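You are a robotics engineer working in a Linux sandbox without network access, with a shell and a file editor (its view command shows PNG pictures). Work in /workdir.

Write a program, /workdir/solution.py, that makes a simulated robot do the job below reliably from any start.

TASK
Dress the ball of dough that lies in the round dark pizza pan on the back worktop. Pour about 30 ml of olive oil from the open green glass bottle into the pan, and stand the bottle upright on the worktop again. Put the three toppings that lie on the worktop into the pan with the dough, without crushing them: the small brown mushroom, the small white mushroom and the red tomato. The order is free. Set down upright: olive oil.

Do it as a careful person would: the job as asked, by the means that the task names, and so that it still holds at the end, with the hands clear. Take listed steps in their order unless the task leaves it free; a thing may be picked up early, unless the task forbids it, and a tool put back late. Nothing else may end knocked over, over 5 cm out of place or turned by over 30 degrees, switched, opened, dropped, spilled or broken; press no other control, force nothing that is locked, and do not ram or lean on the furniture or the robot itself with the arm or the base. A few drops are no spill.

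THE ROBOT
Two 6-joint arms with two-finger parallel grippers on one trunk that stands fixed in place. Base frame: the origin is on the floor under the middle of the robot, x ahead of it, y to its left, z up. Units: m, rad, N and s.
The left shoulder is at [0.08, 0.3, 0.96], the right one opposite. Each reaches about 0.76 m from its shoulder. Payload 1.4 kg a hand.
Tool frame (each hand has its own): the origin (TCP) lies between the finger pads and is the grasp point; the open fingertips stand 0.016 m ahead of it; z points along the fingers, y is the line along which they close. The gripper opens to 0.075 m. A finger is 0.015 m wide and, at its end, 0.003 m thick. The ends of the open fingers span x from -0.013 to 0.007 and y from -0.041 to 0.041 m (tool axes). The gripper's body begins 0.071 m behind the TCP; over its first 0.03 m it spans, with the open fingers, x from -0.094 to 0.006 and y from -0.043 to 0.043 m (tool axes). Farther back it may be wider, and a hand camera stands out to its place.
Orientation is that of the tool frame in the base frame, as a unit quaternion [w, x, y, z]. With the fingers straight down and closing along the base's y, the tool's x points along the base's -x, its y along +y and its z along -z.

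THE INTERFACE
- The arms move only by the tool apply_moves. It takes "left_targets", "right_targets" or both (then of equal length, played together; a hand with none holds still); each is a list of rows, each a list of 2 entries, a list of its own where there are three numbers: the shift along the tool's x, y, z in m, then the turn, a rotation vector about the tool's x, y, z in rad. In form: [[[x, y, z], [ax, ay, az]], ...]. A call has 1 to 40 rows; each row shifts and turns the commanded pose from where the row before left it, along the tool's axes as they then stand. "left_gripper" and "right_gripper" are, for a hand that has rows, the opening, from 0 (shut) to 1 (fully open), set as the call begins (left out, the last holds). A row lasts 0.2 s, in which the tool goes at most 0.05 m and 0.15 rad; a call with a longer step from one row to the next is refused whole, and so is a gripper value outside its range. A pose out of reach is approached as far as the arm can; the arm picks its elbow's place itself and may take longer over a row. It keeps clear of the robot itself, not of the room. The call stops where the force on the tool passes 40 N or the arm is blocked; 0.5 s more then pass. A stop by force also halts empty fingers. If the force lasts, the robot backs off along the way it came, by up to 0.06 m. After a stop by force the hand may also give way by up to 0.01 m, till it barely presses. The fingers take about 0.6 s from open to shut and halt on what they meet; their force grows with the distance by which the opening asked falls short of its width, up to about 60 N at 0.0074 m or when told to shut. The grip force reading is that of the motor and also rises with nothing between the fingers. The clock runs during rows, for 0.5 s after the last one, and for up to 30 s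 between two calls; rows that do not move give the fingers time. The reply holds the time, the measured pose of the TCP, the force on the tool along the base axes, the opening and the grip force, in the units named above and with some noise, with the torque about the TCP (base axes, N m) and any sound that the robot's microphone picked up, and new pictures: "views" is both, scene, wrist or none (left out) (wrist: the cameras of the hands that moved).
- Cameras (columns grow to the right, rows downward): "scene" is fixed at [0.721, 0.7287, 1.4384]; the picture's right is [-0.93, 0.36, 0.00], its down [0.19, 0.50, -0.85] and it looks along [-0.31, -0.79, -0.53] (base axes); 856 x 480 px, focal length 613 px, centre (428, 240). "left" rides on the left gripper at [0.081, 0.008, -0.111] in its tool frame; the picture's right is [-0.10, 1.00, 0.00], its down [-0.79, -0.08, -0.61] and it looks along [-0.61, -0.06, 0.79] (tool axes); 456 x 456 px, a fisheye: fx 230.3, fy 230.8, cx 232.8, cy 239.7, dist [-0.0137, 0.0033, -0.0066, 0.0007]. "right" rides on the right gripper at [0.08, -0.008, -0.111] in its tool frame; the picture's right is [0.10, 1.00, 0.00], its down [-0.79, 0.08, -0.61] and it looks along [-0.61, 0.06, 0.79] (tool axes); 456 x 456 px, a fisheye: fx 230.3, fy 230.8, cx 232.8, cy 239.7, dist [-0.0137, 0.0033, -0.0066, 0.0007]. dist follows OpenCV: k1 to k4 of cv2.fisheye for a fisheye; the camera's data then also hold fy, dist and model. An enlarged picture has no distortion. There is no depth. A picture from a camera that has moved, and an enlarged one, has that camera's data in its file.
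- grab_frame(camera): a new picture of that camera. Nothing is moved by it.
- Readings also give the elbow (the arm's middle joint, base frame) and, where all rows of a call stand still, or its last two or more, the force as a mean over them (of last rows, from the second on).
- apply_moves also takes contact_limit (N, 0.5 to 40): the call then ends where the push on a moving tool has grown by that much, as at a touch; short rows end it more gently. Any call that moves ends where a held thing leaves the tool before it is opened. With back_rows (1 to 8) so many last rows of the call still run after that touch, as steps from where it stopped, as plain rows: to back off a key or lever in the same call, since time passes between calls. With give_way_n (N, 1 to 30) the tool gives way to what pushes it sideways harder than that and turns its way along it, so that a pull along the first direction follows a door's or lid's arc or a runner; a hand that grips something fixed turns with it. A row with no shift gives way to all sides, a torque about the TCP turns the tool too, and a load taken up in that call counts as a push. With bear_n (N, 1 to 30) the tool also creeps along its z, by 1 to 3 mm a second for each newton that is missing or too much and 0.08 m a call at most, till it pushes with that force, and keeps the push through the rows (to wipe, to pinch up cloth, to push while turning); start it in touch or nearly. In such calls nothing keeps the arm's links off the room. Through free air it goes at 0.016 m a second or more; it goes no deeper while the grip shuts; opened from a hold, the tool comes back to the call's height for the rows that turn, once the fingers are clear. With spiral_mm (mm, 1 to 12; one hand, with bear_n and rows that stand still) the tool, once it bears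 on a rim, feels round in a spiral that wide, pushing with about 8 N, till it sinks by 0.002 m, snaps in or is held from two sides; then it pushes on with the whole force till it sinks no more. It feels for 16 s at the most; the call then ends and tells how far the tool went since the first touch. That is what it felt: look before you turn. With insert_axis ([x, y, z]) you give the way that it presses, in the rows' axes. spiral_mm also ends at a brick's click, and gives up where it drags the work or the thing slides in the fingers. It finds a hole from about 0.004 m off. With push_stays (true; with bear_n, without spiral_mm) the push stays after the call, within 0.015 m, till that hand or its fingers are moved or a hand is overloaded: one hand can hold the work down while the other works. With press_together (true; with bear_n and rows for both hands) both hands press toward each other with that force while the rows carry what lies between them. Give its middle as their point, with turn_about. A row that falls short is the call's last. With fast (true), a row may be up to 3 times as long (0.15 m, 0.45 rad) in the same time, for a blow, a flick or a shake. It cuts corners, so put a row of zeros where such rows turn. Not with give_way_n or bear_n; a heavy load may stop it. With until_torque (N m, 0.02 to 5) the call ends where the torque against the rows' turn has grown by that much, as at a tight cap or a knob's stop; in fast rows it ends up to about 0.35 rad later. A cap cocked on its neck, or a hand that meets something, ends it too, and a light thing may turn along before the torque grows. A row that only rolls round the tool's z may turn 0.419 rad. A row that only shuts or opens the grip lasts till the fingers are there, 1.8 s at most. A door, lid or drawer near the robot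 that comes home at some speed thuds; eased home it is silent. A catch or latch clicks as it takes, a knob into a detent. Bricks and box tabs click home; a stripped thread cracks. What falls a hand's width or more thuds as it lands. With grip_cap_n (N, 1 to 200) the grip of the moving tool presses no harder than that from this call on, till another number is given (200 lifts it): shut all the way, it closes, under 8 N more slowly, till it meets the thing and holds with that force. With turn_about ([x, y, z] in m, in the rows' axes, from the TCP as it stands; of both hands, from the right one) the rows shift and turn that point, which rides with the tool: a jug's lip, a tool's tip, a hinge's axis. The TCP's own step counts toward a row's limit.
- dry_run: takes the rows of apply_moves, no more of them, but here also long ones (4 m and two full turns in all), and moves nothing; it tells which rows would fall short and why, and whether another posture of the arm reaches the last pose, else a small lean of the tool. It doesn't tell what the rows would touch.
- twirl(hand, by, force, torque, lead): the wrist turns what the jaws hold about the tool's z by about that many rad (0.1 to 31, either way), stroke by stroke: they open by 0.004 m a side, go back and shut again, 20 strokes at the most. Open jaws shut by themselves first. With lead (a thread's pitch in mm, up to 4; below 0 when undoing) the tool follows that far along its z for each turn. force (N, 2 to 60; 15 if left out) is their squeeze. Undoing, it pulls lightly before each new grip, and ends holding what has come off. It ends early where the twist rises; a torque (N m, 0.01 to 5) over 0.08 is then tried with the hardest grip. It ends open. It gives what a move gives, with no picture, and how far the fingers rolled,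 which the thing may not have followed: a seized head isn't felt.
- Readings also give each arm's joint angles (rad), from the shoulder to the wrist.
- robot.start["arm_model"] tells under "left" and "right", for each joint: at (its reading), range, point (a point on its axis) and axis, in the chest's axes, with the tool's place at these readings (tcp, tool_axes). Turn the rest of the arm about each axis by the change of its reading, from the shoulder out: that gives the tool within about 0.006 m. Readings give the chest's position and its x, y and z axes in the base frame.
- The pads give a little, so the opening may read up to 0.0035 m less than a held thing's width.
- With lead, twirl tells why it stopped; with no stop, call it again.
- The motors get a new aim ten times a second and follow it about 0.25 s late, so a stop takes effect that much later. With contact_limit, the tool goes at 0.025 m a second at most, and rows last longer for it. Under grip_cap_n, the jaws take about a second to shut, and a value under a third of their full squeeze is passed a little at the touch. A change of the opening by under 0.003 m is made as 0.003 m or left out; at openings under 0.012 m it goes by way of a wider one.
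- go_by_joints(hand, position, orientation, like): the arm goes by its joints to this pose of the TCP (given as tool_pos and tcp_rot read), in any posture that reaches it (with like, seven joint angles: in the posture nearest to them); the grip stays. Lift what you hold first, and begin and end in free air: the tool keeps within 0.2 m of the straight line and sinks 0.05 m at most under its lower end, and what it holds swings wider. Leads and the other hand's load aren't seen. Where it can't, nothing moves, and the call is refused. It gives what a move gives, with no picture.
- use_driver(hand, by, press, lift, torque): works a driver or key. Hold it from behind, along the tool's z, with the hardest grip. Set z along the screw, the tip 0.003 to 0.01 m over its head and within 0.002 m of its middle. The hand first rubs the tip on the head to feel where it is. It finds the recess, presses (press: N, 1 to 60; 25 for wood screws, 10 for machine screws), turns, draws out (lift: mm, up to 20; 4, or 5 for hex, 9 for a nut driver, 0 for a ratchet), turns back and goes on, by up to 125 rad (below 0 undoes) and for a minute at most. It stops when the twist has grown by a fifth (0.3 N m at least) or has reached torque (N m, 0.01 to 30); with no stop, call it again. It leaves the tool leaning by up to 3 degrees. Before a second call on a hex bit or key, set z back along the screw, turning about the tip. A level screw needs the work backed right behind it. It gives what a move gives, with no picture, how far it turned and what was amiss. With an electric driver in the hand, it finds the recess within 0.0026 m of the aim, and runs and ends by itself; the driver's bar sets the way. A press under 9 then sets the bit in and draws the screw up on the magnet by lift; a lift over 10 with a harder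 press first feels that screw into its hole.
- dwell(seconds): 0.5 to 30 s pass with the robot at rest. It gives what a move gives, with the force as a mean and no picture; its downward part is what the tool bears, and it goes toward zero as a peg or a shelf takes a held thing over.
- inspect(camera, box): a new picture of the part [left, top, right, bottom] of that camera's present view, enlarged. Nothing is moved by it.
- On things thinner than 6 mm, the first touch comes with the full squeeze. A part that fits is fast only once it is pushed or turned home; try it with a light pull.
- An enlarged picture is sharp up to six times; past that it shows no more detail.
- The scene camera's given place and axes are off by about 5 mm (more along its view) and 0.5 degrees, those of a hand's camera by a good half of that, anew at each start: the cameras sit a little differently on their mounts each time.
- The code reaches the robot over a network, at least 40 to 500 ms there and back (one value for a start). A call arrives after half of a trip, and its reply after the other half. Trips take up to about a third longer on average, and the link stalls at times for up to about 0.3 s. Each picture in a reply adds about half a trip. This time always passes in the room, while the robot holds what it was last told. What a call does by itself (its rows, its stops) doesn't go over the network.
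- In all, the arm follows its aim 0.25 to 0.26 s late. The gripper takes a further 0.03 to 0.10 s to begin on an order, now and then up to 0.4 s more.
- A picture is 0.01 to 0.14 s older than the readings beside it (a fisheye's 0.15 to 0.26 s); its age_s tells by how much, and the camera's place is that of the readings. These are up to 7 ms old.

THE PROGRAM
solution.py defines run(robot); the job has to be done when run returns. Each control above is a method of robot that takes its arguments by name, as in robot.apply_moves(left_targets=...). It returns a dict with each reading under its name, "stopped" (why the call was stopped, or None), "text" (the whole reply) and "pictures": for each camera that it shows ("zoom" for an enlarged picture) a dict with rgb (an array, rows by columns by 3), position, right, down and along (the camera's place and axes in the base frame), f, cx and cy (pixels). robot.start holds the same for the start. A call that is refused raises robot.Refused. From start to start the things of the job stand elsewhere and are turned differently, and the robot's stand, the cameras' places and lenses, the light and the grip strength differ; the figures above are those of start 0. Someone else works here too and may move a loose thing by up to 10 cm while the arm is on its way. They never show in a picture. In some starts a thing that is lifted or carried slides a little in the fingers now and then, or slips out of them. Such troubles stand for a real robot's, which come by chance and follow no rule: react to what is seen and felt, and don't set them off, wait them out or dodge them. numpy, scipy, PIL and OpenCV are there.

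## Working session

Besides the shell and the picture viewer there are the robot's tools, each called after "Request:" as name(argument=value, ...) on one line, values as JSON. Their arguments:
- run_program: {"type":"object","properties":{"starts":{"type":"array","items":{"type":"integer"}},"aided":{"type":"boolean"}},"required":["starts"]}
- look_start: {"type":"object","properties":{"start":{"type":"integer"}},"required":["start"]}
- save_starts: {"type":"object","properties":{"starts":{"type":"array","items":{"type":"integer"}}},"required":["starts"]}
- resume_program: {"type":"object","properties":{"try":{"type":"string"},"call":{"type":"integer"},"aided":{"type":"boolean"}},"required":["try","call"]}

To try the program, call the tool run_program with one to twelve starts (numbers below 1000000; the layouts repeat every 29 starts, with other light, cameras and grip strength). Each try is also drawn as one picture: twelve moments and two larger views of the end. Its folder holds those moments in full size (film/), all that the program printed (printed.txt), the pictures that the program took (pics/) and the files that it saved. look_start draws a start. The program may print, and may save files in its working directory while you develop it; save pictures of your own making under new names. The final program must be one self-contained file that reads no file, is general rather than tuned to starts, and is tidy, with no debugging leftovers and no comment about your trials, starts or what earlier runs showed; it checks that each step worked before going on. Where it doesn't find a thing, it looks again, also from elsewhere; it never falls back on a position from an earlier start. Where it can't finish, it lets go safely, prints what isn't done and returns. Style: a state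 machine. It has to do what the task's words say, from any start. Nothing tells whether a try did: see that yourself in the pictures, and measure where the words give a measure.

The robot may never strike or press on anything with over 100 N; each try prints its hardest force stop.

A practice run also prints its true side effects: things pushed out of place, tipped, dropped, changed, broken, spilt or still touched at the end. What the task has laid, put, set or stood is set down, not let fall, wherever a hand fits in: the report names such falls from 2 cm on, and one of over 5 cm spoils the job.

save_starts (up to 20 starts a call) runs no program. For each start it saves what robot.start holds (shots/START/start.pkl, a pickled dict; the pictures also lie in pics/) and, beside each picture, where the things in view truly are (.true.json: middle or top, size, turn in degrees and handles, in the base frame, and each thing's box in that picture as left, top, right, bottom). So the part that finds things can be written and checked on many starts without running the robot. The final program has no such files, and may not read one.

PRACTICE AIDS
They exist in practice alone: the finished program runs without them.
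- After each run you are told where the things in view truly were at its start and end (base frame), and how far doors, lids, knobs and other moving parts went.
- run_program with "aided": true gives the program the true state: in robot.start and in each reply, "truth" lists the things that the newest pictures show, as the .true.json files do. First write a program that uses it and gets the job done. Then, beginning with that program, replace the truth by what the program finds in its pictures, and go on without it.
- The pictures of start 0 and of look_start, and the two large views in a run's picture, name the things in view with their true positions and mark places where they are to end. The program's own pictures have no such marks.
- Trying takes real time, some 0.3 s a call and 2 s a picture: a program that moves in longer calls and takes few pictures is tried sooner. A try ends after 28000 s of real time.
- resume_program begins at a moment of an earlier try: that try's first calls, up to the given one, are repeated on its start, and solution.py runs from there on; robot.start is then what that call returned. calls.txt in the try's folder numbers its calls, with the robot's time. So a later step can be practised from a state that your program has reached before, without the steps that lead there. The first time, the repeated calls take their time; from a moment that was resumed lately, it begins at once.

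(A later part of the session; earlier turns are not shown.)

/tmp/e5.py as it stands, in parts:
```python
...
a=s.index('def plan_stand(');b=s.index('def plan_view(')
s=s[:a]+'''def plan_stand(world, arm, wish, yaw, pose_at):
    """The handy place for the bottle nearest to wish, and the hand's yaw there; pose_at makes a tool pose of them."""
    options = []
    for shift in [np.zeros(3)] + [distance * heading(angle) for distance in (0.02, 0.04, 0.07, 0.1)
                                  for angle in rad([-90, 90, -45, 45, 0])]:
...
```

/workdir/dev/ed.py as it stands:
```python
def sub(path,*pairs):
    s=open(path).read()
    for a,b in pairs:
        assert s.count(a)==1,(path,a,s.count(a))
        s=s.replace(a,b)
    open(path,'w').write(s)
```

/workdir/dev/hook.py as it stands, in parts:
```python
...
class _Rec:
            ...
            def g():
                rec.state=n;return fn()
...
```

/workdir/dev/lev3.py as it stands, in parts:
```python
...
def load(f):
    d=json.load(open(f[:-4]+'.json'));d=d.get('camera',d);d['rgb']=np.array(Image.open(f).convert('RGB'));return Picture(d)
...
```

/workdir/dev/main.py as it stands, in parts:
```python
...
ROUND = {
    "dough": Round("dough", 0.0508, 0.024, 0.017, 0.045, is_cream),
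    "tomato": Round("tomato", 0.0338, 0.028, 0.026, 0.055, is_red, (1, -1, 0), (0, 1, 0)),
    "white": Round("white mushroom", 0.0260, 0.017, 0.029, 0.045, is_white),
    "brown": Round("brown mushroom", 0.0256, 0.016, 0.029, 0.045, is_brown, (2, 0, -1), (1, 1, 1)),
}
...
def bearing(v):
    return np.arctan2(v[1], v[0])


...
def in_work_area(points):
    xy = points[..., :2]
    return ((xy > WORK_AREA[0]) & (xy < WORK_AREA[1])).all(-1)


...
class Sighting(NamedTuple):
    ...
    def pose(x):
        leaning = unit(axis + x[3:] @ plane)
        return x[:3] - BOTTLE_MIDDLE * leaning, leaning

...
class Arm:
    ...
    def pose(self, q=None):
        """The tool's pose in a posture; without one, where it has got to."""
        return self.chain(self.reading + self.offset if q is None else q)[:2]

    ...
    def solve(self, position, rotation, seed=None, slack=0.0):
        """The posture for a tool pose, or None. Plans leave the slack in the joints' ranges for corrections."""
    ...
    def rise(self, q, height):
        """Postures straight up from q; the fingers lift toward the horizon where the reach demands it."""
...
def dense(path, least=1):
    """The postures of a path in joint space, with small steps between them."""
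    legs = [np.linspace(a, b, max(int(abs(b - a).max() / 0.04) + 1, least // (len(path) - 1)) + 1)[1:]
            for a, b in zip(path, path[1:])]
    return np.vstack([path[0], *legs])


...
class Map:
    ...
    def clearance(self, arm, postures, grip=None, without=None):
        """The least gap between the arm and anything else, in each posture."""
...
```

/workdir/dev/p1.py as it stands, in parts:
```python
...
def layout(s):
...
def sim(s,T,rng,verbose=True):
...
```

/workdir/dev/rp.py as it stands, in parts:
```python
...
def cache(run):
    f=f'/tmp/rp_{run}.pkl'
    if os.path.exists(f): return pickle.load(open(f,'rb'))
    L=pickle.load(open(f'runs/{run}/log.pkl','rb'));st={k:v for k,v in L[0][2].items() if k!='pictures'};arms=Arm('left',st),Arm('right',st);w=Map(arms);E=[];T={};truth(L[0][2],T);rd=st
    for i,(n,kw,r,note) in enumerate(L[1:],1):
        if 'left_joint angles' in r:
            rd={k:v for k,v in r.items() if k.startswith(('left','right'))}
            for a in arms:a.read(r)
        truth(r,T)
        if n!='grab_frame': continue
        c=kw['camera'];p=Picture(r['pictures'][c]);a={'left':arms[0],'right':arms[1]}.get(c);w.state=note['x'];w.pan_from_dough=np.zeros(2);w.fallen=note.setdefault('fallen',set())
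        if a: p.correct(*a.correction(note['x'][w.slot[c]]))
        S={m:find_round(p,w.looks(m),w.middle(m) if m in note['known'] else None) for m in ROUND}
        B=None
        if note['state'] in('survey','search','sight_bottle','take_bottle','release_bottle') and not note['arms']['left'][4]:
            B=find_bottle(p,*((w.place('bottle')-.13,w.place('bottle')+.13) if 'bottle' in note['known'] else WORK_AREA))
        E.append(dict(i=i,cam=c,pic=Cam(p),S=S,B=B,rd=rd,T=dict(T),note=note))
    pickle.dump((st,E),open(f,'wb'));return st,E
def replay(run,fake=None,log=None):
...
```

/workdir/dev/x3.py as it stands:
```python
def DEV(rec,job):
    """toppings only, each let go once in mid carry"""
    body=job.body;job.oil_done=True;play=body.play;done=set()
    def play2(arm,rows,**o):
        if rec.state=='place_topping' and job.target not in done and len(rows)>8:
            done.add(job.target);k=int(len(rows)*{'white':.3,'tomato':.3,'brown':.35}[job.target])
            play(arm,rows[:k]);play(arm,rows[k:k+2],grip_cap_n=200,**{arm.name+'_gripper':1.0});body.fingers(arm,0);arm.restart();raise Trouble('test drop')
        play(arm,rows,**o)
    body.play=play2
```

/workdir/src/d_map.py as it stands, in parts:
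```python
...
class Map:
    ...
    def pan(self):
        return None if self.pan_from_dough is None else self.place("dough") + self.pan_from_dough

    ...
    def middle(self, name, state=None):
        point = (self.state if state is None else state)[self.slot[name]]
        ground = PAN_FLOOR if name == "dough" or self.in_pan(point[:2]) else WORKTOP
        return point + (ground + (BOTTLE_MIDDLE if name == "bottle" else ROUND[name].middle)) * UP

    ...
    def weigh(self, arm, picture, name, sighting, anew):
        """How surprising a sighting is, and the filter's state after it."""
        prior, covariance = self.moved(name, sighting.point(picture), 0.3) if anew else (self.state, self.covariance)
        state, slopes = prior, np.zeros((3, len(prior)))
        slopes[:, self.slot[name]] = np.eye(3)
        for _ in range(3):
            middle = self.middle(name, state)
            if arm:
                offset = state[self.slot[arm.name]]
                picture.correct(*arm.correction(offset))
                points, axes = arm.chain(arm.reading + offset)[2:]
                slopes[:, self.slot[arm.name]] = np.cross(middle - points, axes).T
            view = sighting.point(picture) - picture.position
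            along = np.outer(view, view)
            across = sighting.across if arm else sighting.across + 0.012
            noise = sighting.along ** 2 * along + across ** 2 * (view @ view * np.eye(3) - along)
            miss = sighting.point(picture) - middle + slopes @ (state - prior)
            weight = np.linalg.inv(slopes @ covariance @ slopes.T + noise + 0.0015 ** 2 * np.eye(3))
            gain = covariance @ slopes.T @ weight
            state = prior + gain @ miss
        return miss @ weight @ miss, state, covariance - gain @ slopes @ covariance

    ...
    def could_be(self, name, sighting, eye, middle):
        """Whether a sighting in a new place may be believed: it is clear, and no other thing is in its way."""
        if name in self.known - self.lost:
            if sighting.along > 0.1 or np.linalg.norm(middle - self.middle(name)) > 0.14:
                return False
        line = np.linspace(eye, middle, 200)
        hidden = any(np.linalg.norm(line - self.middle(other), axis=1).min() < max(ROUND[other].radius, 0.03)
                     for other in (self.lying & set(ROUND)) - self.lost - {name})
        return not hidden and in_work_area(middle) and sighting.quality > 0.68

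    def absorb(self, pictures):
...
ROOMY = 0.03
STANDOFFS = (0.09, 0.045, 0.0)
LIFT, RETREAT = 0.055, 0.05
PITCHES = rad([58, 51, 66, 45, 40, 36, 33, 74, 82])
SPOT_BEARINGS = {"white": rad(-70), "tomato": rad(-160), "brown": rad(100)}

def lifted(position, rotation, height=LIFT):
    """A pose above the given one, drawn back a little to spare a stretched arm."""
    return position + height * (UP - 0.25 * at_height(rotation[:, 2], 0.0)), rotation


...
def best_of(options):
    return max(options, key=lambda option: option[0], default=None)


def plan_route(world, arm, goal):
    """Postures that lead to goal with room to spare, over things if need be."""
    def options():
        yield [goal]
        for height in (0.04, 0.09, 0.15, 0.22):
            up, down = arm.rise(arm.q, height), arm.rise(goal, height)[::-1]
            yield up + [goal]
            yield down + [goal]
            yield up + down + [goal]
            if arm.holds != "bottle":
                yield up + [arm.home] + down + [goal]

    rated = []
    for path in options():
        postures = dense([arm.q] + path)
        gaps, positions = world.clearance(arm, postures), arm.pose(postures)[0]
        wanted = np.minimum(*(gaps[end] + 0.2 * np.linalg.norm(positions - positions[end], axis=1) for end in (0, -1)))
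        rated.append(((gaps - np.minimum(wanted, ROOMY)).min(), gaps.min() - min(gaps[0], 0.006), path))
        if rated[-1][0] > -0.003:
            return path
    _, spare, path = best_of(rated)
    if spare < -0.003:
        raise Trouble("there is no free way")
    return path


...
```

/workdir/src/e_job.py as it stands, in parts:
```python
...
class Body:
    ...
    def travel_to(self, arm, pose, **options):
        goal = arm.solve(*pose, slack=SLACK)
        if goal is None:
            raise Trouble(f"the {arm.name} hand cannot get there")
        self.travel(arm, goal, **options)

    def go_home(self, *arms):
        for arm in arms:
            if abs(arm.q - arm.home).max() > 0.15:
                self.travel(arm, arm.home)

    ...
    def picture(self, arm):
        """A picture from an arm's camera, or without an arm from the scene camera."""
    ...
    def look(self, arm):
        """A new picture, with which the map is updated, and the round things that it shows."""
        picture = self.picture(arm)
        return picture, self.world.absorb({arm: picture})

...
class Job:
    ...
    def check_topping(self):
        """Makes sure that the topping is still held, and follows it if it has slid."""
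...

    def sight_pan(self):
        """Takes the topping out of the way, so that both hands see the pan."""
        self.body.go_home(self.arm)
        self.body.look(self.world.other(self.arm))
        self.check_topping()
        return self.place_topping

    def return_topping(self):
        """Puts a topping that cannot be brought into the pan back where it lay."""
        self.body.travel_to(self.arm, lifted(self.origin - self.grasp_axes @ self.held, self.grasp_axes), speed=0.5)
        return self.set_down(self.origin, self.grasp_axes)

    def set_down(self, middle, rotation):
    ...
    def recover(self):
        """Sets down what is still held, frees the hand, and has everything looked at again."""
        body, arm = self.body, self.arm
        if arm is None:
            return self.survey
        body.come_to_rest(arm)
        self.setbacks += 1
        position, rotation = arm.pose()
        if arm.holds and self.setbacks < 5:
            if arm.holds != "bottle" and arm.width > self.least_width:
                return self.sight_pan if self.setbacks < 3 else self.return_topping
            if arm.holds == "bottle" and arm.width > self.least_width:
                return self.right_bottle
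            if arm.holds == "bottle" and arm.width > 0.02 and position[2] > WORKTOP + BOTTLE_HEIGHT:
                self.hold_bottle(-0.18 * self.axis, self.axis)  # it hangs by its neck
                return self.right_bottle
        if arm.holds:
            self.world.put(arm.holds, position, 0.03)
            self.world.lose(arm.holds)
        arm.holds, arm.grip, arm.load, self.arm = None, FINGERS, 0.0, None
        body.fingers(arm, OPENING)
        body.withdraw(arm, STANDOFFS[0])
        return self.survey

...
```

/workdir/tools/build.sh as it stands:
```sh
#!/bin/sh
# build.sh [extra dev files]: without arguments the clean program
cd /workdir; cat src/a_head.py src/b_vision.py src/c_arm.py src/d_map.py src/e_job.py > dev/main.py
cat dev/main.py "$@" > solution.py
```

```bash
cd /workdir && python - <<'EOF'
import sys;sys.path.insert(0,'dev')
from ed import sub
sub('src/d_map.py',
('''def plan_route(world, arm, goal):
    """Postures that lead to goal with room to spare, over things if need be."""
    def options():
        yield [goal]
        for height in (0.04, 0.09, 0.15, 0.22):
            up, down = arm.rise(arm.q, height), arm.rise(goal, height)[::-1]
            yield up + [goal]
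            yield down + [goal]
            yield up + down + [goal]
            if arm.holds != "bottle":
                yield up + [arm.home] + down + [goal]

    rated = []
    for path in options():
''','''def routes(arm, goal):
    """Ways to goal, the preferred ones first. What is held stays low and over the worktop."""
    yield [goal]
    direct = np.linspace(arm.q, goal, 7)[1:-1]
    for inward, height in DETOURS if arm.holds else []:
        path = [arm.solve(position + [-inward, 0, height], rotation, q)
                for q, position, rotation in zip(direct, *arm.pose(direct))]
        yield [q for q in path if q is not None] + [goal]
    for height in (0.04, 0.09, 0.15, 0.22):
        up, down = arm.rise(arm.q, height), arm.rise(goal, height)[::-1]
        yield up + [goal]
        yield down + [goal]
        yield up + down + [goal]
        if not arm.holds:
            yield up + [arm.home] + down + [goal]


def plan_route(world, arm, goal):
    """Postures that lead to goal with room to spare, round or over things if need be."""
    rated, room = [], 0.021 if arm.holds else ROOMY
    for path in routes(arm, goal):
'''),
("np.minimum(wanted, ROOMY)","np.minimum(wanted, room)"),
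("LIFT, RETREAT = 0.055, 0.05\n","LIFT, RETREAT = 0.055, 0.05\nDETOURS = [(0, 0.012), (0.015, 0), (0.03, 0), (0.015, 0.015), (0.045, 0), (0.03, 0.025), (0.06, 0.01), (0.09, 0.01)]\n"))
EOF
tools/build.sh dev/hook.py; python dev/p1.py
```

```text
0 carry up  8 edge 118/118 g16 | back up 16 edge 121/121 g16 | towhi up 12 edge   0/  0 g47 | totom up  0 edge  83/103 g21 | tobro up 11 edge   9/  9 g30 |
1 carry up 14 edge 147/147 g16 | back up 11 edge 149/149 g16 | towhi up  0 edge 153/153 g38 | totom up 18 edge 103/103 g20 | tobro up 11 edge  10/ 10 g45 |
2 carry up 14 edge 173/173 g16 | back up 11 edge 176/176 g16 | towhi up 10 edge  21/ 21 g45 | totom up 15 edge 103/103 g21 | tobro up  8 edge  35/ 35 g23 |
3 carry up 12 edge 150/150 g16 | back up 10 edge 152/152 g16 | towhi up  5 edge  69/ 69 g43 | totom up 24 edge  99/104 g28 | tobro up  2 edge  75/ 75 g41 |
4 carry up 12 edge 126/126 g16 | back up 10 edge 128/128 g16 | towhi up  2 edge 122/122 g41 | totom up 24 edge 103/103 g26 | tobro up  4 edge  56/ 56 g43 |
5 carry up 13 edge 201/201 g16 | back up 11 edge 201/201 g16 | towhi up  4 edge  43/ 43 g42 | totom up 18 edge 103/103 g19 | tobro up  4 edge 103/103 g22 |
6 carry up  9 edge 122/122 g16 | back up  4 edge 124/124 g16 | towhi up  1 edge  74/ 74 g40 | totom up 24 edge 105/106 g25 | tobro up 14 edge  18/ 18 g41 |
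7 carry up 11 edge 189/189 g16 | back up  9 edge 189/189 g16 | towhi up 13 edge   8/  8 g48 | totom up  1 edge  85/104 g19 | tobro up  2 edge  95/ 95 g20 |
8 carry up 11 edge 182/182 g16 | back up  9 edge 182/182 g16 | towhi up 10 edge  18/ 18 g45 | totom up 24 edge  98/103 g28 | tobro up  5 edge  52/ 56 g23 |
9 carry up 13 edge 188/188 g16 | back up 11 edge 190/190 g16 | towhi up  3 edge  66/ 66 g35 | totom up 24 edge  98/104 g30 | tobro up 12 edge  35/ 37 g31 |
10 carry up  3 edge 175/204 g16 | back up  2 edge 175/204 g16 | towhi up 10 edge  32/ 32 g46 | totom up 14 edge 102/102 g19 | tobro up  4 edge  78/ 78 g43 |
11 carry up 13 edge 160/160 g16 | back up 11 edge 162/162 g16 | towhi up  2 edge  97/ 97 g40 | totom up 17 edge 101/101 g19 | tobro up 10 edge  14/ 14 g46 |
12 carry up 13 edge 133/133 g16 | back up 11 edge 135/135 g16 | towhi up  2 edge 100/100 g41 | totom up 25 edge 104/104 g27 | tobro up  0 edge 153/153 g36 |
13 carry up 11 edge 180/180 g17 | back up  9 edge 180/180 g17 | towhi up  1 edge 133/133 g40 | totom up 24 edge 105/105 g25 | tobro up 10 edge  18/ 27 g27 |
14 carry up  9 edge 184/184 g16 | back up  7 edge 184/184 g16 | towhi up 14 edge  26/ 26 g47 | totom up 24 edge 102/102 g26 | tobro up  1 edge 101/101 g22 |
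15 carry up 14 edge  82/ 82 g16 | back up  9 edge  84/ 84 g16 | towhi up  3 edge 117/117 g41 | totom up 26 edge 102/102 g28 | tobro up150 edge  85/ 85 g22 |
16 carry up 15 edge 130/130 g16 | back up 12 edge 133/133 g16 | towhi up 10 edge  33/ 33 g47 | totom up 25 edge 103/103 g29 | tobro up  6 edge  34/ 40 g27 |
17 carry up  5 edge 172/172 g16 | back up 13 edge 175/175 g16 | towhi up  4 edge  62/ 62 g42 | totom up 25 edge 103/104 g27 | tobro up 12 edge  30/ 30 g23 |
18 carry up  1 edge 165/189 g16 | back up150 edge 189/189 g16 | towhi up  3 edge  80/ 80 g42 | totom up 25 edge 104/104 g26 | tobro up  0 edge 140/140 g39 |
19 carry up 13 edge 171/171 g16 | back up 11 edge 174/174 g16 | towhi up  6 edge  59/ 59 g43 | totom up 25 edge 104/104 g27 | tobro up  8 edge  33/ 33 g31 |
20 carry up 11 edge 180/180 g16 | back up  9 edge 180/180 g16 | towhi up 12 edge  22/ 22 g47 | totom up 24 edge 105/105 g25 | tobro up  5 edge  64/ 66 g22 |
21 carry up  8 edge  96/ 96 g16 | back up  3 edge  98/ 98 g16 | towhi up  9 edge  35/ 35 g45 | totom up 25 edge 104/104 g26 | tobro up220 edge  93/ 93 g40 |
22 carry up  6 edge 144/144 g16 | back up 14 edge 146/146 g16 | towhi up  5 edge  78/ 78 g43 | totom up 24 edge 103/103 g26 | tobro up  0 edge 106/106 g30 |
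23 carry up 12 edge 204/204 g16 | back up 10 edge 204/204 g16 | towhi up  1 edge 120/120 g40 | totom up 25 edge 103/103 g26 | tobro up  4 edge  86/ 86 g42 |
24 carry up 12 edge 204/204 g16 | back up 10 edge 204/204 g16 | towhi up  5 edge  54/ 54 g43 | totom up 18 edge 104/104 g20 | tobro up  7 edge  62/ 70 g31 |
25 carry up 14 edge 128/128 g16 | back up 11 edge 130/130 g16 | towhi up  4 edge  70/ 70 g42 | totom up 19 edge 101/101 g22 | tobro up  0 edge  99/ 99 g31 |
26 carry up 26 edge  81/ 81 g16 | back up 19 edge  83/ 83 g16 | towhi up  7 edge  18/ 18 g45 | totom up 24 edge 101/104 g28 | tobro up  0 edge 157/157 g25 |
27 carry up 15 edge 133/133 g16 | back up 12 edge 135/135 g16 | towhi up  3 edge  91/ 91 g41 | totom up 18 edge 102/102 g20 | tobro up220 edge 115/115 g38 |
28 carry up 12 edge 204/204 g16 | back up 10 edge 204/204 g16 | towhi up  4 edge  80/ 80 g43 | totom up 16 edge 103/103 g19 | tobro up  6 edge  70/ 70 g44 |
3.3805294036865234
```

```bash
cd /workdir && cat > /tmp/q.py <<'EOF'
import sys;sys.path.insert(0,'dev')
import p1,main
from p1 import *
orig=plan_route
def pr(w,a,goal):
    if a.holds and a.holds in('bottle','brown'):
        print(a.holds,'from',a.pose(a.q)[0],np.degrees(bearing(a.pose(a.q)[1][:,2])).round(),'to',a.pose(goal)[0],np.degrees(bearing(a.pose(goal)[1][:,2])).round())
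        for k,path in zip(range(9),routes(a,goal)):
            D=dense([a.q]+path);g=w.clearance(a,D);print('   ',k,len(path),(g[::max(len(g)//14,1)]*1e3).astype(int))
    return orig(w,a,goal)
p1.plan_route=pr
for s in (15,18,21,27):
    T=layout(s);T['pan0']=T['pan'];print(s,{k:T[k] for k in('pan','bottle','brown')});sim(s,T,np.random.default_rng(s),False)
EOF
python /tmp/q.py | sed 's/array//g' | awk '/^bottle/{b++; show=0} /^brown/{show=1} /^18 /{s18=1} /^21 /{s18=0} {if(show|| (s18) || /^[0-9]/ || /^b/) print}' | head -90
```

```text
15 {'pan': ([0.52, 0.05]), 'bottle': ([0.4  , 0.281]), 'brown': ([0.396, 0.394])}
bottle from [0.392 0.281 0.992] -3.0 to [0.51  0.039 1.002] -14.0
bottle from [0.51  0.039 1.002] -14.0 to [0.394 0.281 0.982] -3.0
brown from [0.395 0.393 0.904] 46.0 to [0.468 0.138 0.908] -42.0
    0 1 [41 32 24 16 10  6  3 -1 -5 -6 -5 -4 -4 -1  4  3  4  7 12 18 25 34]
    1 6 [41 33 26 19 14  9  6  3 -1 -5 -6 -6 -3  0  6  9  7  6  6  8 11 15 20 26 34]
    2 6 [ 41  32  22  13   4  -2  -7 -10 -10 -16 -20 -20 -18 -13  -6   1   7  13  15  16  17  18  19  21  25  29  34]
    3 6 [ 41  20  -1 -17 -21 -31 -33 -19  -1  15  28  24  24  27  34]
    4 6 [ 41  32  22  13   6   0  -3  -5 -10 -16 -20 -20 -18 -13  -6   1  10  19  18  19  20  19  22  27  34]
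    5 6 [ 41  22   5 -13 -23 -36 -46 -40 -20  -7  14  34  30  27  27  31]
    6 6 [ 41  30  20  12   7  -1  -9 -17 -17 -24 -31 -35 -33 -27 -19  -9   0  11  21  31  34  30  27  25  26  29  34]
    7 6 [ 41  21   5  -8 -21 -34 -42 -43 -31 -11   6  27  39  33  29  30  34]
    8 6 [ 41  27  17  13  18  -4 -20 -25 -19 -24 -24 -10  12  21  32  44  39  34  32  32]
18 {'pan': ([0.57, 0.  ]), 'bottle': ([0.652, 0.316]), 'brown': ([0.507, 0.233])}
bottle from [0.645 0.321 0.985] -34.0 to [ 0.549 -0.003  0.995] -5.0
    0 1 [ 29   9 -10 -25 -29 -19  -2  12  24  26  34  36  21  10   8  11  14]
    1 6 [ 29  11  -6 -20 -28 -24 -11   5  24  37  39  46  43  30  22  20  18  17  16]
    2 6 [ 29  13  -1  -9 -15 -11  -2   6  24  25  28  37  33  20  11   8  10  13  16]
    3 6 [29 15  5  3  0  0  3 16 25 25 29 38 32 20 12  9 11 14]
    4 6 [ 29  13   0  -7 -13 -10   0  15  30  40  42  50  42  31  24  23  20  18  16]
    5 6 [29 20 13 13 18 14 11 16 28 24 25 29 38 33 22 15 12 11 14]
    6 6 [29 15  6  5  1  4 14 27 42 50 53 60 49 39 34 34 26 19]
    7 6 [29 22 19 20 27 30 29 30 37 36 34 36 41 48 37 30 27 23 18 17]
    8 6 [29 25 29 42 25 18 17 23 34 35 40 48 44 42 31 20 16]
bottle from [ 0.549 -0.003  0.995] -5.0 to [0.647 0.319 0.975] -34.0
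    0 1 [ 16  12   9   6  12  26  38  26  20  19   2 -11 -26 -31 -20  -2  14]
    1 6 [ 16  16  17  18  20  28  41  43  35  32  22   6 -11 -25 -31 -24  -9   8  24]
    2 6 [ 16  12   9   6   8  17  31  34  24  20  20   6  -8 -12 -16 -11  -3  10  24]
    3 6 [16 12  8  8 13 23 37 30 22 19 21  8 -2 -3  0  1  7 18]
    4 6 [ 16  17  19  21  22  29  40  47  39  35  28  12   0 -12 -16 -11  -3  11  24]
    5 6 [16 12 10 11 15 25 37 30 22 19 20 21 11 10 13 12 11 16 24]
    6 6 [16 22 28 32 34 41 52 52 46 44 32 19  7  0  1  2  7 19]
    7 6 [16 17 19 25 26 30 39 43 34 30 29 32 31 26 27 30 21 16 17 22]
    8 6 [16 18 27 42 41 46 40 32 29 23 13 11 16 33 30 23 24]
brown from [0.5   0.234 0.904] -9.0 to [0.513 0.09  0.908] -25.0
    0 1 [69 59 51 43 39 38 40 46 45]
    1 6 [69 67 66 67 61 56 52 50 50 51 52 55 54 45]
    2 6 [69 63 59 54 47 43 40 38 39 39 41 44 47 48 45]
    3 6 [69 66 64 62 57 51 45 41 39 39 39 40 41 43 46 48 46 45]
    4 6 [69 69 72 66 61 57 54 53 54 54 56 54 52 45]
    5 6 [69 68 67 66 66 67 60 55 49 44 41 39 39 39 40 41 42 44 47 46 45 45]
    6 6 [69 72 77 84 77 72 68 65 64 64 64 64 60 56 50 45]
    7 6 [69 70 72 74 76 79 73 67 61 56 53 50 49 49 48 48 48 48 48 47 46 45 45]
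    8 6 [69 73 78 84 92 79 66 57 51 49 49 48 45 44 45]
21 {'pan': ([0.57, 0.  ]), 'bottle': ([0.464, 0.22 ]), 'brown': ([0.458, 0.325])}
bottle from [0.456 0.222 0.985] -11.0 to [ 0.549 -0.003  0.995] -5.0
bottle from [ 0.549 -0.003  0.995] -5.0 to [0.458 0.221 0.975] -11.0
brown from [0.453 0.333 0.904] -56.0 to [0.512 0.09  0.908] -25.0
    0 1 [ 47  32  18   2 -14 -25 -30 -41 -35 -35 -17 -15  -7   4  21  39]
    1 6 [ 47  35  19   2 -14 -25 -28 -41 -31 -35 -17 -15  -3  11  23  39]
    2 6 [ 47  33  21  10  -4 -19 -30 -38 -36 -35 -24 -32 -20  -5  10  29]
    3 6 [ 47  36  26  16   5  -7 -16 -24 -37 -50 -45 -31 -39 -27 -17   0  18  39]
    4 6 [ 47  37  24  10  -4 -19 -29 -33 -36 -35 -24 -32 -20  -2  15  30]
    5 6 [ 47  38  33  25  14   6  -5 -18 -31 -43 -44 -35 -35 -34 -22  -7   9  23  39]
    6 6 [ 47  41  31  19   5  -7 -16 -24 -37 -50 -45 -31 -34 -27 -11   1  22  39]
    7 6 [ 47  44  44  38  26  14   2  -8 -20 -28 -31 -38 -36 -24 -20  -8   3  19  32]
    8 6 [ 47  51  55  54  38  24   7 -12 -31 -16  -6   5   1  12  30]
27 {'pan': ([0.57, 0.  ]), 'bottle': ([0.501, 0.226]), 'brown': ([0.48 , 0.314])}
bottle from [0.493 0.227 0.985] -10.0 to [ 0.549 -0.003  0.995] -5.0
bottle from [ 0.549 -0.003  0.995] -5.0 to [0.495 0.227 0.975] -10.0
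brown from [0.475 0.322 0.904] -58.0 to [0.511 0.091 0.908] -25.0
    0 1 [ 43  27  13   0 -11 -26 -41 -54 -39 -32 -35 -23  -7  10  28]
    1 6 [ 43  30  16   2  -9 -23 -38 -52 -43 -28 -30 -26 -14   2  19  37]
    2 6 [ 43  31  21   9  -4 -18 -31 -42 -40 -41 -39 -31 -14   2  19  37]
    3 6 [ 43  33  26  18   7  -3 -13 -22 -28 -38 -34 -31 -23  -9   4  19  37]
    4 6 [ 43  31  21   9  -4 -18 -31 -42 -40 -41 -32 -23 -14   2  19  37]
    5 6 [ 43  36  33  31  20  10   3  -6 -18 -28 -28 -23 -19 -16  -4   7  14  28]
    6 6 [ 43  33  26  18   7  -3 -13 -22 -28 -35 -33 -28 -14  -7   5  19  37]
    7 6 [ 43  38  38  40  35  25  14   3  -8 -18 -24 -19 -10  -7   0  11  16  19  30]
    8 6 [43 42 49 52 43 29 18  8  5 10 17 30 30 27 33]
```

```bash
cd /workdir && python - <<'EOF'
import sys;sys.path.insert(0,'dev')
from ed import sub
sub('src/d_map.py',
("""        if rated[-1][0] > -0.003:
            return path
    _, spare, path = best_of(rated)
""","""        if best_of(rated)[0] > (-0.003 if len(rated) <= len(DETOURS) else -0.007):
            break
    _, spare, path = best_of(rated)
"""),
("""            middle = self.middle(name, state)
            if surprise < 12 and not anew or surprise < 10 and self.could_be(name, sighting, picture.position, middle):
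                options.append((30 * sighting.quality - surprise, state, covariance))
""","""            middle = self.middle(name, state)
            if surprise < 12 and not self.hidden(name, picture.position, middle):
                if not anew or self.could_be(name, sighting, picture.position, middle):
                    options.append((30 * sighting.quality - surprise, state, covariance))
"""),
("""        \"\"\"Whether a sighting in a new place may be believed: it is clear, and no other thing is in its way.\"\"\"
""","""        \"\"\"Whether a sighting in a new place may be believed: it is clear, of the right size and not far off.\"\"\"
"""),
("""        line = np.linspace(eye, middle, 200)
        hidden = any(np.linalg.norm(line - self.middle(other), axis=1).min() < max(ROUND[other].radius, 0.03)
                     for other in (self.lying & set(ROUND)) - self.lost - {name})
        return not hidden and in_work_area(middle) and sighting.quality > 0.68
""","""        size = np.linalg.norm(middle - eye) / np.linalg.norm(sighting.offset)
        return sighting.quality > 0.68 and 0.75 < size < 1.3 and in_work_area(middle)

    def hidden(self, name, eye, middle):
        \"\"\"Whether another thing is in the way of a sighting, and may have been taken for this one.\"\"\"
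        line = np.linspace(eye, middle, 200)
        return any(np.linalg.norm(line - self.middle(other), axis=1).min() < max(ROUND[other].radius, 0.03)
                   for other in (self.lying & set(ROUND)) - self.lost - {name})
"""))
sub('src/e_job.py',
("""        \"\"\"Takes the topping out of the way, so that both hands see the pan.\"\"\"
        self.body.go_home(self.arm)
        self.body.look(self.world.other(self.arm))
        self.check_topping()
        return self.place_topping

    def return_topping(self):
        \"\"\"Puts a topping that cannot be brought into the pan back where it lay.\"\"\"
        self.body.travel_to(self.arm, lifted(self.origin - self.grasp_axes @ self.held, self.grasp_axes), speed=0.5)
        return self.set_down(self.origin, self.grasp_axes)
""","""        \"\"\"Takes the topping back over where it lay, so that both hands see the pan; in the end it is put back.\"\"\"
        self.body.travel_to(self.arm, lifted(self.origin - self.grasp_axes @ self.held, self.grasp_axes), speed=0.5)
        self.check_topping()
        self.body.look(self.world.other(self.arm))
        return self.place_topping if self.setbacks < 3 else self.set_down(self.origin, self.grasp_axes)
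"""),
("def sight_pan(self)","def carry_back(self)"),
("return self.sight_pan if self.setbacks < 3 else self.return_topping","return self.carry_back"))
EOF
sed -i 's/sight_pan/carry_back/' dev/hook.py; tools/build.sh dev/hook.py; python dev/p1.py 10 15 18 21 26 27; python dev/rp2.py s
```

```text
10 carry up  3 edge 175/204 g16 | back up  2 edge 175/204 g16 | towhi up 10 edge  32/ 32 g46 | totom up 14 edge 102/102 g19 | tobro up  4 edge  78/ 78 g43 |
15 carry up 14 edge  82/ 82 g16 | back up  9 edge  84/ 84 g16 | towhi up  3 edge 117/117 g41 | totom up 26 edge 102/102 g28 | tobro up150 edge  85/ 85 g22 |
18 carry up  1 edge 165/189 g16 | back up  1 edge 165/189 g16 | towhi up  3 edge  80/ 80 g42 | totom up 25 edge 104/104 g26 | tobro up  0 edge 140/140 g39 |
21 carry up  8 edge  96/ 96 g16 | back up  3 edge  98/ 98 g16 | towhi up  9 edge  35/ 35 g45 | totom up 25 edge 104/104 g26 | tobro up220 edge  93/ 93 g40 |
26 carry up 26 edge  81/ 81 g16 | back up 19 edge  83/ 83 g16 | towhi up  7 edge  18/ 18 g45 | totom up 24 edge 101/104 g28 | tobro up  0 edge 157/157 g25 |
27 carry up 15 edge 133/133 g16 | back up 12 edge 135/135 g16 | towhi up  3 edge  91/ 91 g41 | totom up 18 edge 102/102 g20 | tobro up220 edge 115/115 g38 |
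4.913049936294556
019_start104 max err mm {'dough': 8, 'tomato': 11, 'white': 8, 'brown': 224, 'bottle': 6}
019_start106 max err mm {'dough': 17, 'tomato': 16, 'white': 15, 'brown': 13, 'bottle': 11}
019_start108 max err mm {'dough': 9, 'tomato': 8, 'white': 8, 'brown': 258, 'bottle': 8}
019_start110 max err mm {'dough': 7, 'tomato': 8, 'white': 12, 'brown': 9, 'bottle': 6}
019_start112 max err mm {'dough': 18, 'tomato': 21, 'white': 14, 'brown': 209, 'bottle': 24}
019_start114 max err mm {'dough': 9, 'tomato': 9, 'white': 6, 'brown': 228, 'bottle': 11}
019_start121 max err mm {'dough': 12, 'tomato': 15, 'white': 15, 'brown': 14, 'bottle': 7}
019_start122 max err mm {'dough': 7, 'tomato': 10, 'white': 7, 'brown': 200, 'bottle': 5}
019_start127 max err mm {'dough': 11, 'tomato': 11, 'white': 11, 'brown': 263, 'bottle': 9}
019_start133 max err mm {'dough': 8, 'tomato': 10, 'white': 7, 'brown': 233, 'bottle': 8}
923 [ 0.3  1.4  2.5  4.7 10.  11.9]
('pan before pour', 0.035) [0 0 0 0 0 0 0 1 1 2]
('pan before pour', 0.06) [0 0 0 0 0 0 0 1 1 2]
('pan before pour', 0.09) [0 0 0 0 0 0 0 1 1 2]
('pan in carry', 0.035) [2 3 3 3 5 5 6 7 8 9]
('pan in carry', 0.06) [2 3 3 3 5 5 6 7 8 9]
('pan in carry', 0.09) [2 3 3 3 5 5 6 7 8 9]
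('bottle', 0.035) [0 0 0 0 0 0 0 1 1 2]
('bottle', 0.06) [0 0 0 0 0 0 0 0 1 1]
('bottle', 0.09) [0 0 0 0 0 0 0 0 1 1]
('pan before last survey', 0.035) [ 0  0  0  0  0  0  0  1  1 29]
('pan before last survey', 0.06) [0 0 0 0 0 1 1 1 2 3]
('pan before last survey', 0.09) [0 0 0 1 1 1 2 2 3 3]
('brown early', 0.035) [0 0 0 0 0 0 0 1 1 1]
('brown early', 0.06) [0 0 0 0 0 0 0 1 1 2]
('brown early', 0.09) [0 0 0 0 0 0 0 1 1 2]
('white', 0.035) [0 0 0 0 1 1 1 1 2 2]
('white', 0.06) [0 0 0 0 1 1 1 1 2 2]
('white', 0.09) [0 0 0 0 1 1 1 1 2 2]
('tomato', 0.035) [ 0  0  0  0  1  2  3  4 22 24]
('tomato', 0.06) [0 0 0 0 1 1 2 3 4 5]
('tomato', 0.09) [0 0 0 0 1 1 2 3 4 5]
('brown', 0.035) [ 0  1  1  1  1  1  2  2  5 25]
('brown', 0.06) [0 0 1 1 1 1 1 2 2 5]
('brown', 0.09) [0 0 1 1 1 1 1 2 2 5]
```

```bash
cd /workdir && cat > /tmp/q.py <<'EOF'
import sys;sys.path.insert(0,'dev')
from rp import *
for run in ('019_start104','019_start127'):
    out=replay(run);L=pickle.load(open(f'runs/{run}/log.pkl','rb'))
    print(run,'map',(1e3*out[-1][4][18:24]).astype(int),'truth',[t['centre'] for t in L[out[-1][1]['i']][2]['truth'] if t['name']=='mushroom'])
EOF
python /tmp/q.py; tools/build.sh dev/hook.py dev/x3.py
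```

```text
019_start104 map [ 520 -132    0  524   43    0] truth [[0.527, 0.038, 0.846], [0.519, -0.139, 0.846]]
019_start127 map [572 -53   0 662  97   0] truth [[0.675, 0.099, 0.846], [0.582, -0.051, 0.846]]
```

Request:
run_program(starts=[13,5,9,20], aided=true)

```text
start 13: the program ran to its end; ended at 331 s after 233 calls; force stops 0; side effects: none; picture: runs/030_start13/film.png
truly, at the start (base frame, m): olive oil bottle middle [0.598, 0.311, 0.919], turned 152.0 degrees; pizza pan middle [0.62, 0.05, 0.831], turned -90.0 degrees; back counter worktop top [0.698, -0.255, 0.82], turned -90.0 degrees; mushroom middle [0.444, 0.354, 0.842], turned 137.0 degrees; mushroom middle [0.551, -0.231, 0.842], turned 172.0 degrees; tomato middle [0.667, -0.294, 0.846], turned 135.0 degrees; lid middle [0.65, 0.45, 0.828], turned -90.0 degrees; pepper mill middle [0.723, 0.291, 0.871], turned -90.0 degrees; pepper mill head middle [0.723, 0.291, 0.943], turned to 0.0 degrees (shut 0.0, open 360.0); dough ball middle [0.62, 0.05, 0.844]; top left back counter drawer middle [0.638, 0.534, 0.709], slid to 0.0 (shut 0.0, open 0.455); middle back counter cupboard door middle [0.447, -0.353, 0.47], turned to 0.0 degrees (shut 0.0, open 94.0); caper jar middle [0.807, 0.44, 0.886], turned -140.0 degrees; lid middle [0.807, 0.44, 0.949], turned -140.0 degrees
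truly, at the end (base frame, m): olive oil bottle middle [0.598, 0.311, 0.919], turned 152.0 degrees; pizza pan middle [0.62, 0.05, 0.831], turned -90.0 degrees; back counter worktop top [0.698, -0.255, 0.82], turned -90.0 degrees; mushroom middle [0.548, 0.122, 0.846], turned 110.0 degrees; mushroom middle [0.53, 0.003, 0.846], turned -173.0 degrees; tomato middle [0.615, -0.049, 0.85], turned -178.0 degrees
truly, parts that move: pepper mill head turns from 0 (shut) to 360 (open) degrees: 0 at the start, 0 to 0 on the way, 0 at the end; top left back counter drawer slides from 0 (shut) to 455 (open) mm: 0 at the start, 0 to 0 on the way, 0 at the end; middle back counter cupboard door turns from 0 (shut) to 94 (open) degrees: 0 at the start, 0 to 0 on the way, 0 at the end; left back counter cupboard door turns from 0 (shut) to 94 (open) degrees: 0 at the start, 0 to 0 on the way, 0 at the end; stand mixer beater turns from 0 (shut) to 180 (open) degrees: 0 at the start, 0 to 0 on the way, 0 at the end; second left back counter drawer slides from 0 (shut) to 455 (open) mm: 0 at the start, 0 to 0 on the way, 0 at the end
place_topping: test drop
place_topping: test drop
place_topping: test drop
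Done, with about 0 ml of oil.

start 5: the program ran to its end; ended at 353 s after 228 calls; force stops 0; side effects: none; picture: runs/030_start5/film.png
truly, at the start (base frame, m): olive oil bottle middle [0.633, 0.208, 0.919], turned 162.0 degrees; pizza pan middle [0.62, -0.05, 0.831], turned -90.0 degrees; back counter worktop top [0.698, -0.355, 0.82], turned -90.0 degrees; mushroom middle [0.522, 0.222, 0.842], turned -60.0 degrees; mushroom middle [0.46, -0.322, 0.842], turned 64.0 degrees; tomato middle [0.741, -0.292, 0.846], turned 11.0 degrees; lid middle [0.65, 0.35, 0.828], turned -90.0 degrees; top left back counter drawer middle [0.638, 0.434, 0.709], slid to 0.0 (shut 0.0, open 0.455); dough ball middle [0.62, -0.05, 0.844]; pepper mill middle [0.723, 0.191, 0.871], turned -90.0 degrees; pepper mill head middle [0.723, 0.191, 0.943], turned to 0.0 degrees (shut 0.0, open 360.0); mixer bowl middle [0.63, 0.567, 0.936], turned -90.0 degrees; stand mixer beater middle [0.63, 0.585, 0.951], turned to 0.0 degrees (shut 0.0, open 180.0); caper jar middle [0.807, 0.34, 0.886], turned -140.0 degrees; second left back counter drawer middle [0.638, 0.434, 0.581], slid to 0.0 (shut 0.0, open 0.455); lid middle [0.807, 0.34, 0.949], turned -140.0 degrees
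truly, at the end (base frame, m): olive oil bottle middle [0.633, 0.208, 0.919], turned 162.0 degrees; pizza pan middle [0.619, -0.05, 0.831], turned -90.0 degrees; back counter worktop top [0.698, -0.355, 0.82], turned -90.0 degrees; mushroom middle [0.593, 0.045, 0.846], turned -113.0 degrees; mushroom middle [0.546, -0.122, 0.846], turned 86.0 degrees; tomato middle [0.525, -0.022, 0.85], turned 37.0 degrees
truly, parts that move: top left back counter drawer slides from 0 (shut) to 455 (open) mm: 0 at the start, 0 to 0 on the way, 0 at the end; pepper mill head turns from 0 (shut) to 360 (open) degrees: 0 at the start, 0 to 0 on the way, 0 at the end; stand mixer beater turns from 0 (shut) to 180 (open) degrees: 0 at the start, 0 to 0 on the way, 0 at the end; second left back counter drawer slides from 0 (shut) to 455 (open) mm: 0 at the start, 0 to 0 on the way, 0 at the end; middle back counter cupboard door turns from 0 (shut) to 94 (open) degrees: 0 at the start, 0 to 0 on the way, 0 at the end; left back counter cupboard door turns from 0 (shut) to 94 (open) degrees: 0 at the start, 0 to 0 on the way, 0 at the end
place_topping: test drop
place_topping: test drop
place_topping: test drop
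Done, with about 0 ml of oil.

start 9: the program ran to its end; ended at 345 s after 221 calls; force stops 0; side effects: none; picture: runs/030_start9/film.png
truly, at the start (base frame, m): olive oil bottle middle [0.556, 0.193, 0.919], turned 179.0 degrees; pizza pan middle [0.57, -0.05, 0.831], turned -90.0 degrees; back counter worktop top [0.648, -0.355, 0.82], turned -90.0 degrees; mushroom middle [0.404, 0.243, 0.842], turned 143.0 degrees; mushroom middle [0.433, -0.38, 0.842], turned -172.0 degrees; tomato middle [0.54, -0.345, 0.846], turned 137.0 degrees; lid middle [0.6, 0.35, 0.828], turned -90.0 degrees; top left back counter drawer middle [0.588, 0.434, 0.709], slid to 0.0 (shut 0.0, open 0.455); pepper mill middle [0.673, 0.191, 0.871], turned -90.0 degrees; pepper mill head middle [0.673, 0.191, 0.943], turned to 0.0 degrees (shut 0.0, open 360.0); dough ball middle [0.57, -0.05, 0.844]; mixer bowl middle [0.58, 0.567, 0.936], turned -90.0 degrees; stand mixer beater middle [0.58, 0.585, 0.951], turned to 0.0 degrees (shut 0.0, open 180.0); caper jar middle [0.757, 0.34, 0.886], turned -140.0 degrees; lid middle [0.757, 0.34, 0.949], turned -140.0 degrees; second left back counter drawer middle [0.588, 0.434, 0.581], slid to 0.0 (shut 0.0, open 0.455)
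truly, at the end (base frame, m): olive oil bottle middle [0.556, 0.193, 0.919], turned 179.0 degrees; pizza pan middle [0.57, -0.05, 0.831], turned -90.0 degrees; back counter worktop top [0.648, -0.355, 0.82], turned -90.0 degrees; mushroom middle [0.522, 0.037, 0.846], turned 123.0 degrees; mushroom middle [0.519, -0.138, 0.846], turned -125.0 degrees; tomato middle [0.469, -0.046, 0.85], turned -129.0 degrees; pepper mill head middle [0.673, 0.191, 0.943], turned to 0.0 degrees (shut 0.0, open 360.0); lid middle [0.6, 0.35, 0.828], turned -90.0 degrees; stand mixer beater middle [0.58, 0.585, 0.951], turned to 0.0 degrees (shut 0.0, open 180.0)
truly, parts that move: top left back counter drawer slides from 0 (shut) to 455 (open) mm: 0 at the start, 0 to 0 on the way, 0 at the end; pepper mill head turns from 0 (shut) to 360 (open) degrees: 0 at the start, 0 to 0 on the way, 0 at the end; stand mixer beater turns from 0 (shut) to 180 (open) degrees: 0 at the start, 0 to 0 on the way, 0 at the end; second left back counter drawer slides from 0 (shut) to 455 (open) mm: 0 at the start, 0 to 0 on the way, 0 at the end; middle back counter cupboard door turns from 0 (shut) to 94 (open) degrees: 0 at the start, 0 to 0 on the way, 0 at the end; left back counter cupboard door turns from 0 (shut) to 94 (open) degrees: 0 at the start, 0 to 0 on the way, 0 at the end
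place_topping: test drop
place_topping: test drop
place_topping: test drop
Done, with about 0 ml of oil.

start 20: the program ran to its end; ended at 290 s after 218 calls; force stops 0; side effects: none; picture: runs/030_start20/film.png
truly, at the start (base frame, m): olive oil bottle middle [0.598, 0.347, 0.919], turned 100.0 degrees; pizza pan middle [0.62, 0.05, 0.831], turned -90.0 degrees; back counter worktop top [0.698, -0.255, 0.82], turned -90.0 degrees; mushroom middle [0.483, 0.356, 0.842], turned -131.0 degrees; mushroom middle [0.439, -0.248, 0.842], turned -146.0 degrees; tomato middle [0.651, -0.253, 0.846], turned 75.0 degrees; mixer bowl middle [0.63, 0.667, 0.936], turned -90.0 degrees; top left back counter drawer middle [0.638, 0.534, 0.709], slid to 0.0 (shut 0.0, open 0.455); dough ball middle [0.62, 0.05, 0.844]; middle back counter cupboard door middle [0.447, -0.353, 0.47], turned to 0.0 degrees (shut 0.0, open 94.0); second left back counter drawer middle [0.638, 0.534, 0.581], slid to 0.0 (shut 0.0, open 0.455)
truly, at the end (base frame, m): olive oil bottle middle [0.598, 0.347, 0.919], turned 100.0 degrees; pizza pan middle [0.62, 0.05, 0.831], turned -90.0 degrees; back counter worktop top [0.698, -0.255, 0.82], turned -90.0 degrees; mushroom middle [0.571, 0.14, 0.846], turned -178.0 degrees; mushroom middle [0.569, -0.036, 0.846], turned -128.0 degrees; tomato middle [0.519, 0.047, 0.85], turned 106.0 degrees
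truly, parts that move: top left back counter drawer slides from 0 (shut) to 455 (open) mm: 0 at the start, 0 to 0 on the way, 0 at the end; middle back counter cupboard door turns from 0 (shut) to 94 (open) degrees: 0 at the start, 0 to 0 on the way, 0 at the end; second left back counter drawer slides from 0 (shut) to 455 (open) mm: 0 at the start, 0 to 0 on the way, 0 at the end; pepper mill head turns from 0 (shut) to 360 (open) degrees: 0 at the start, 0 to 0 on the way, 0 at the end; left back counter cupboard door turns from 0 (shut) to 94 (open) degrees: 0 at the start, 0 to 0 on the way, 0 at the end; stand mixer beater turns from 0 (shut) to 180 (open) degrees: 0 at the start, 0 to 0 on the way, 0 at the end
place_topping: test drop
place_topping: test drop
place_topping: test drop
Done, with about 0 ml of oil.
```

```bash
cd /workdir && tools/build.sh && wc -l solution.py && awk 'length>120' solution.py; python -m pyflakes solution.py 2>&1 | head; grep -n -E "open\(|pickle|truth|DEV|print\(" solution.py; cp solution.py /tmp/sol_v1.py
```

```text
1602 solution.py
python3.13: No module named pyflakes
1215:                print(f"{state.__name__}: {trouble}")
1598:        print("Not done: " + "; ".join(faults) if faults else f"Done, with about {self.oil:.0f} ml of oil.")
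```

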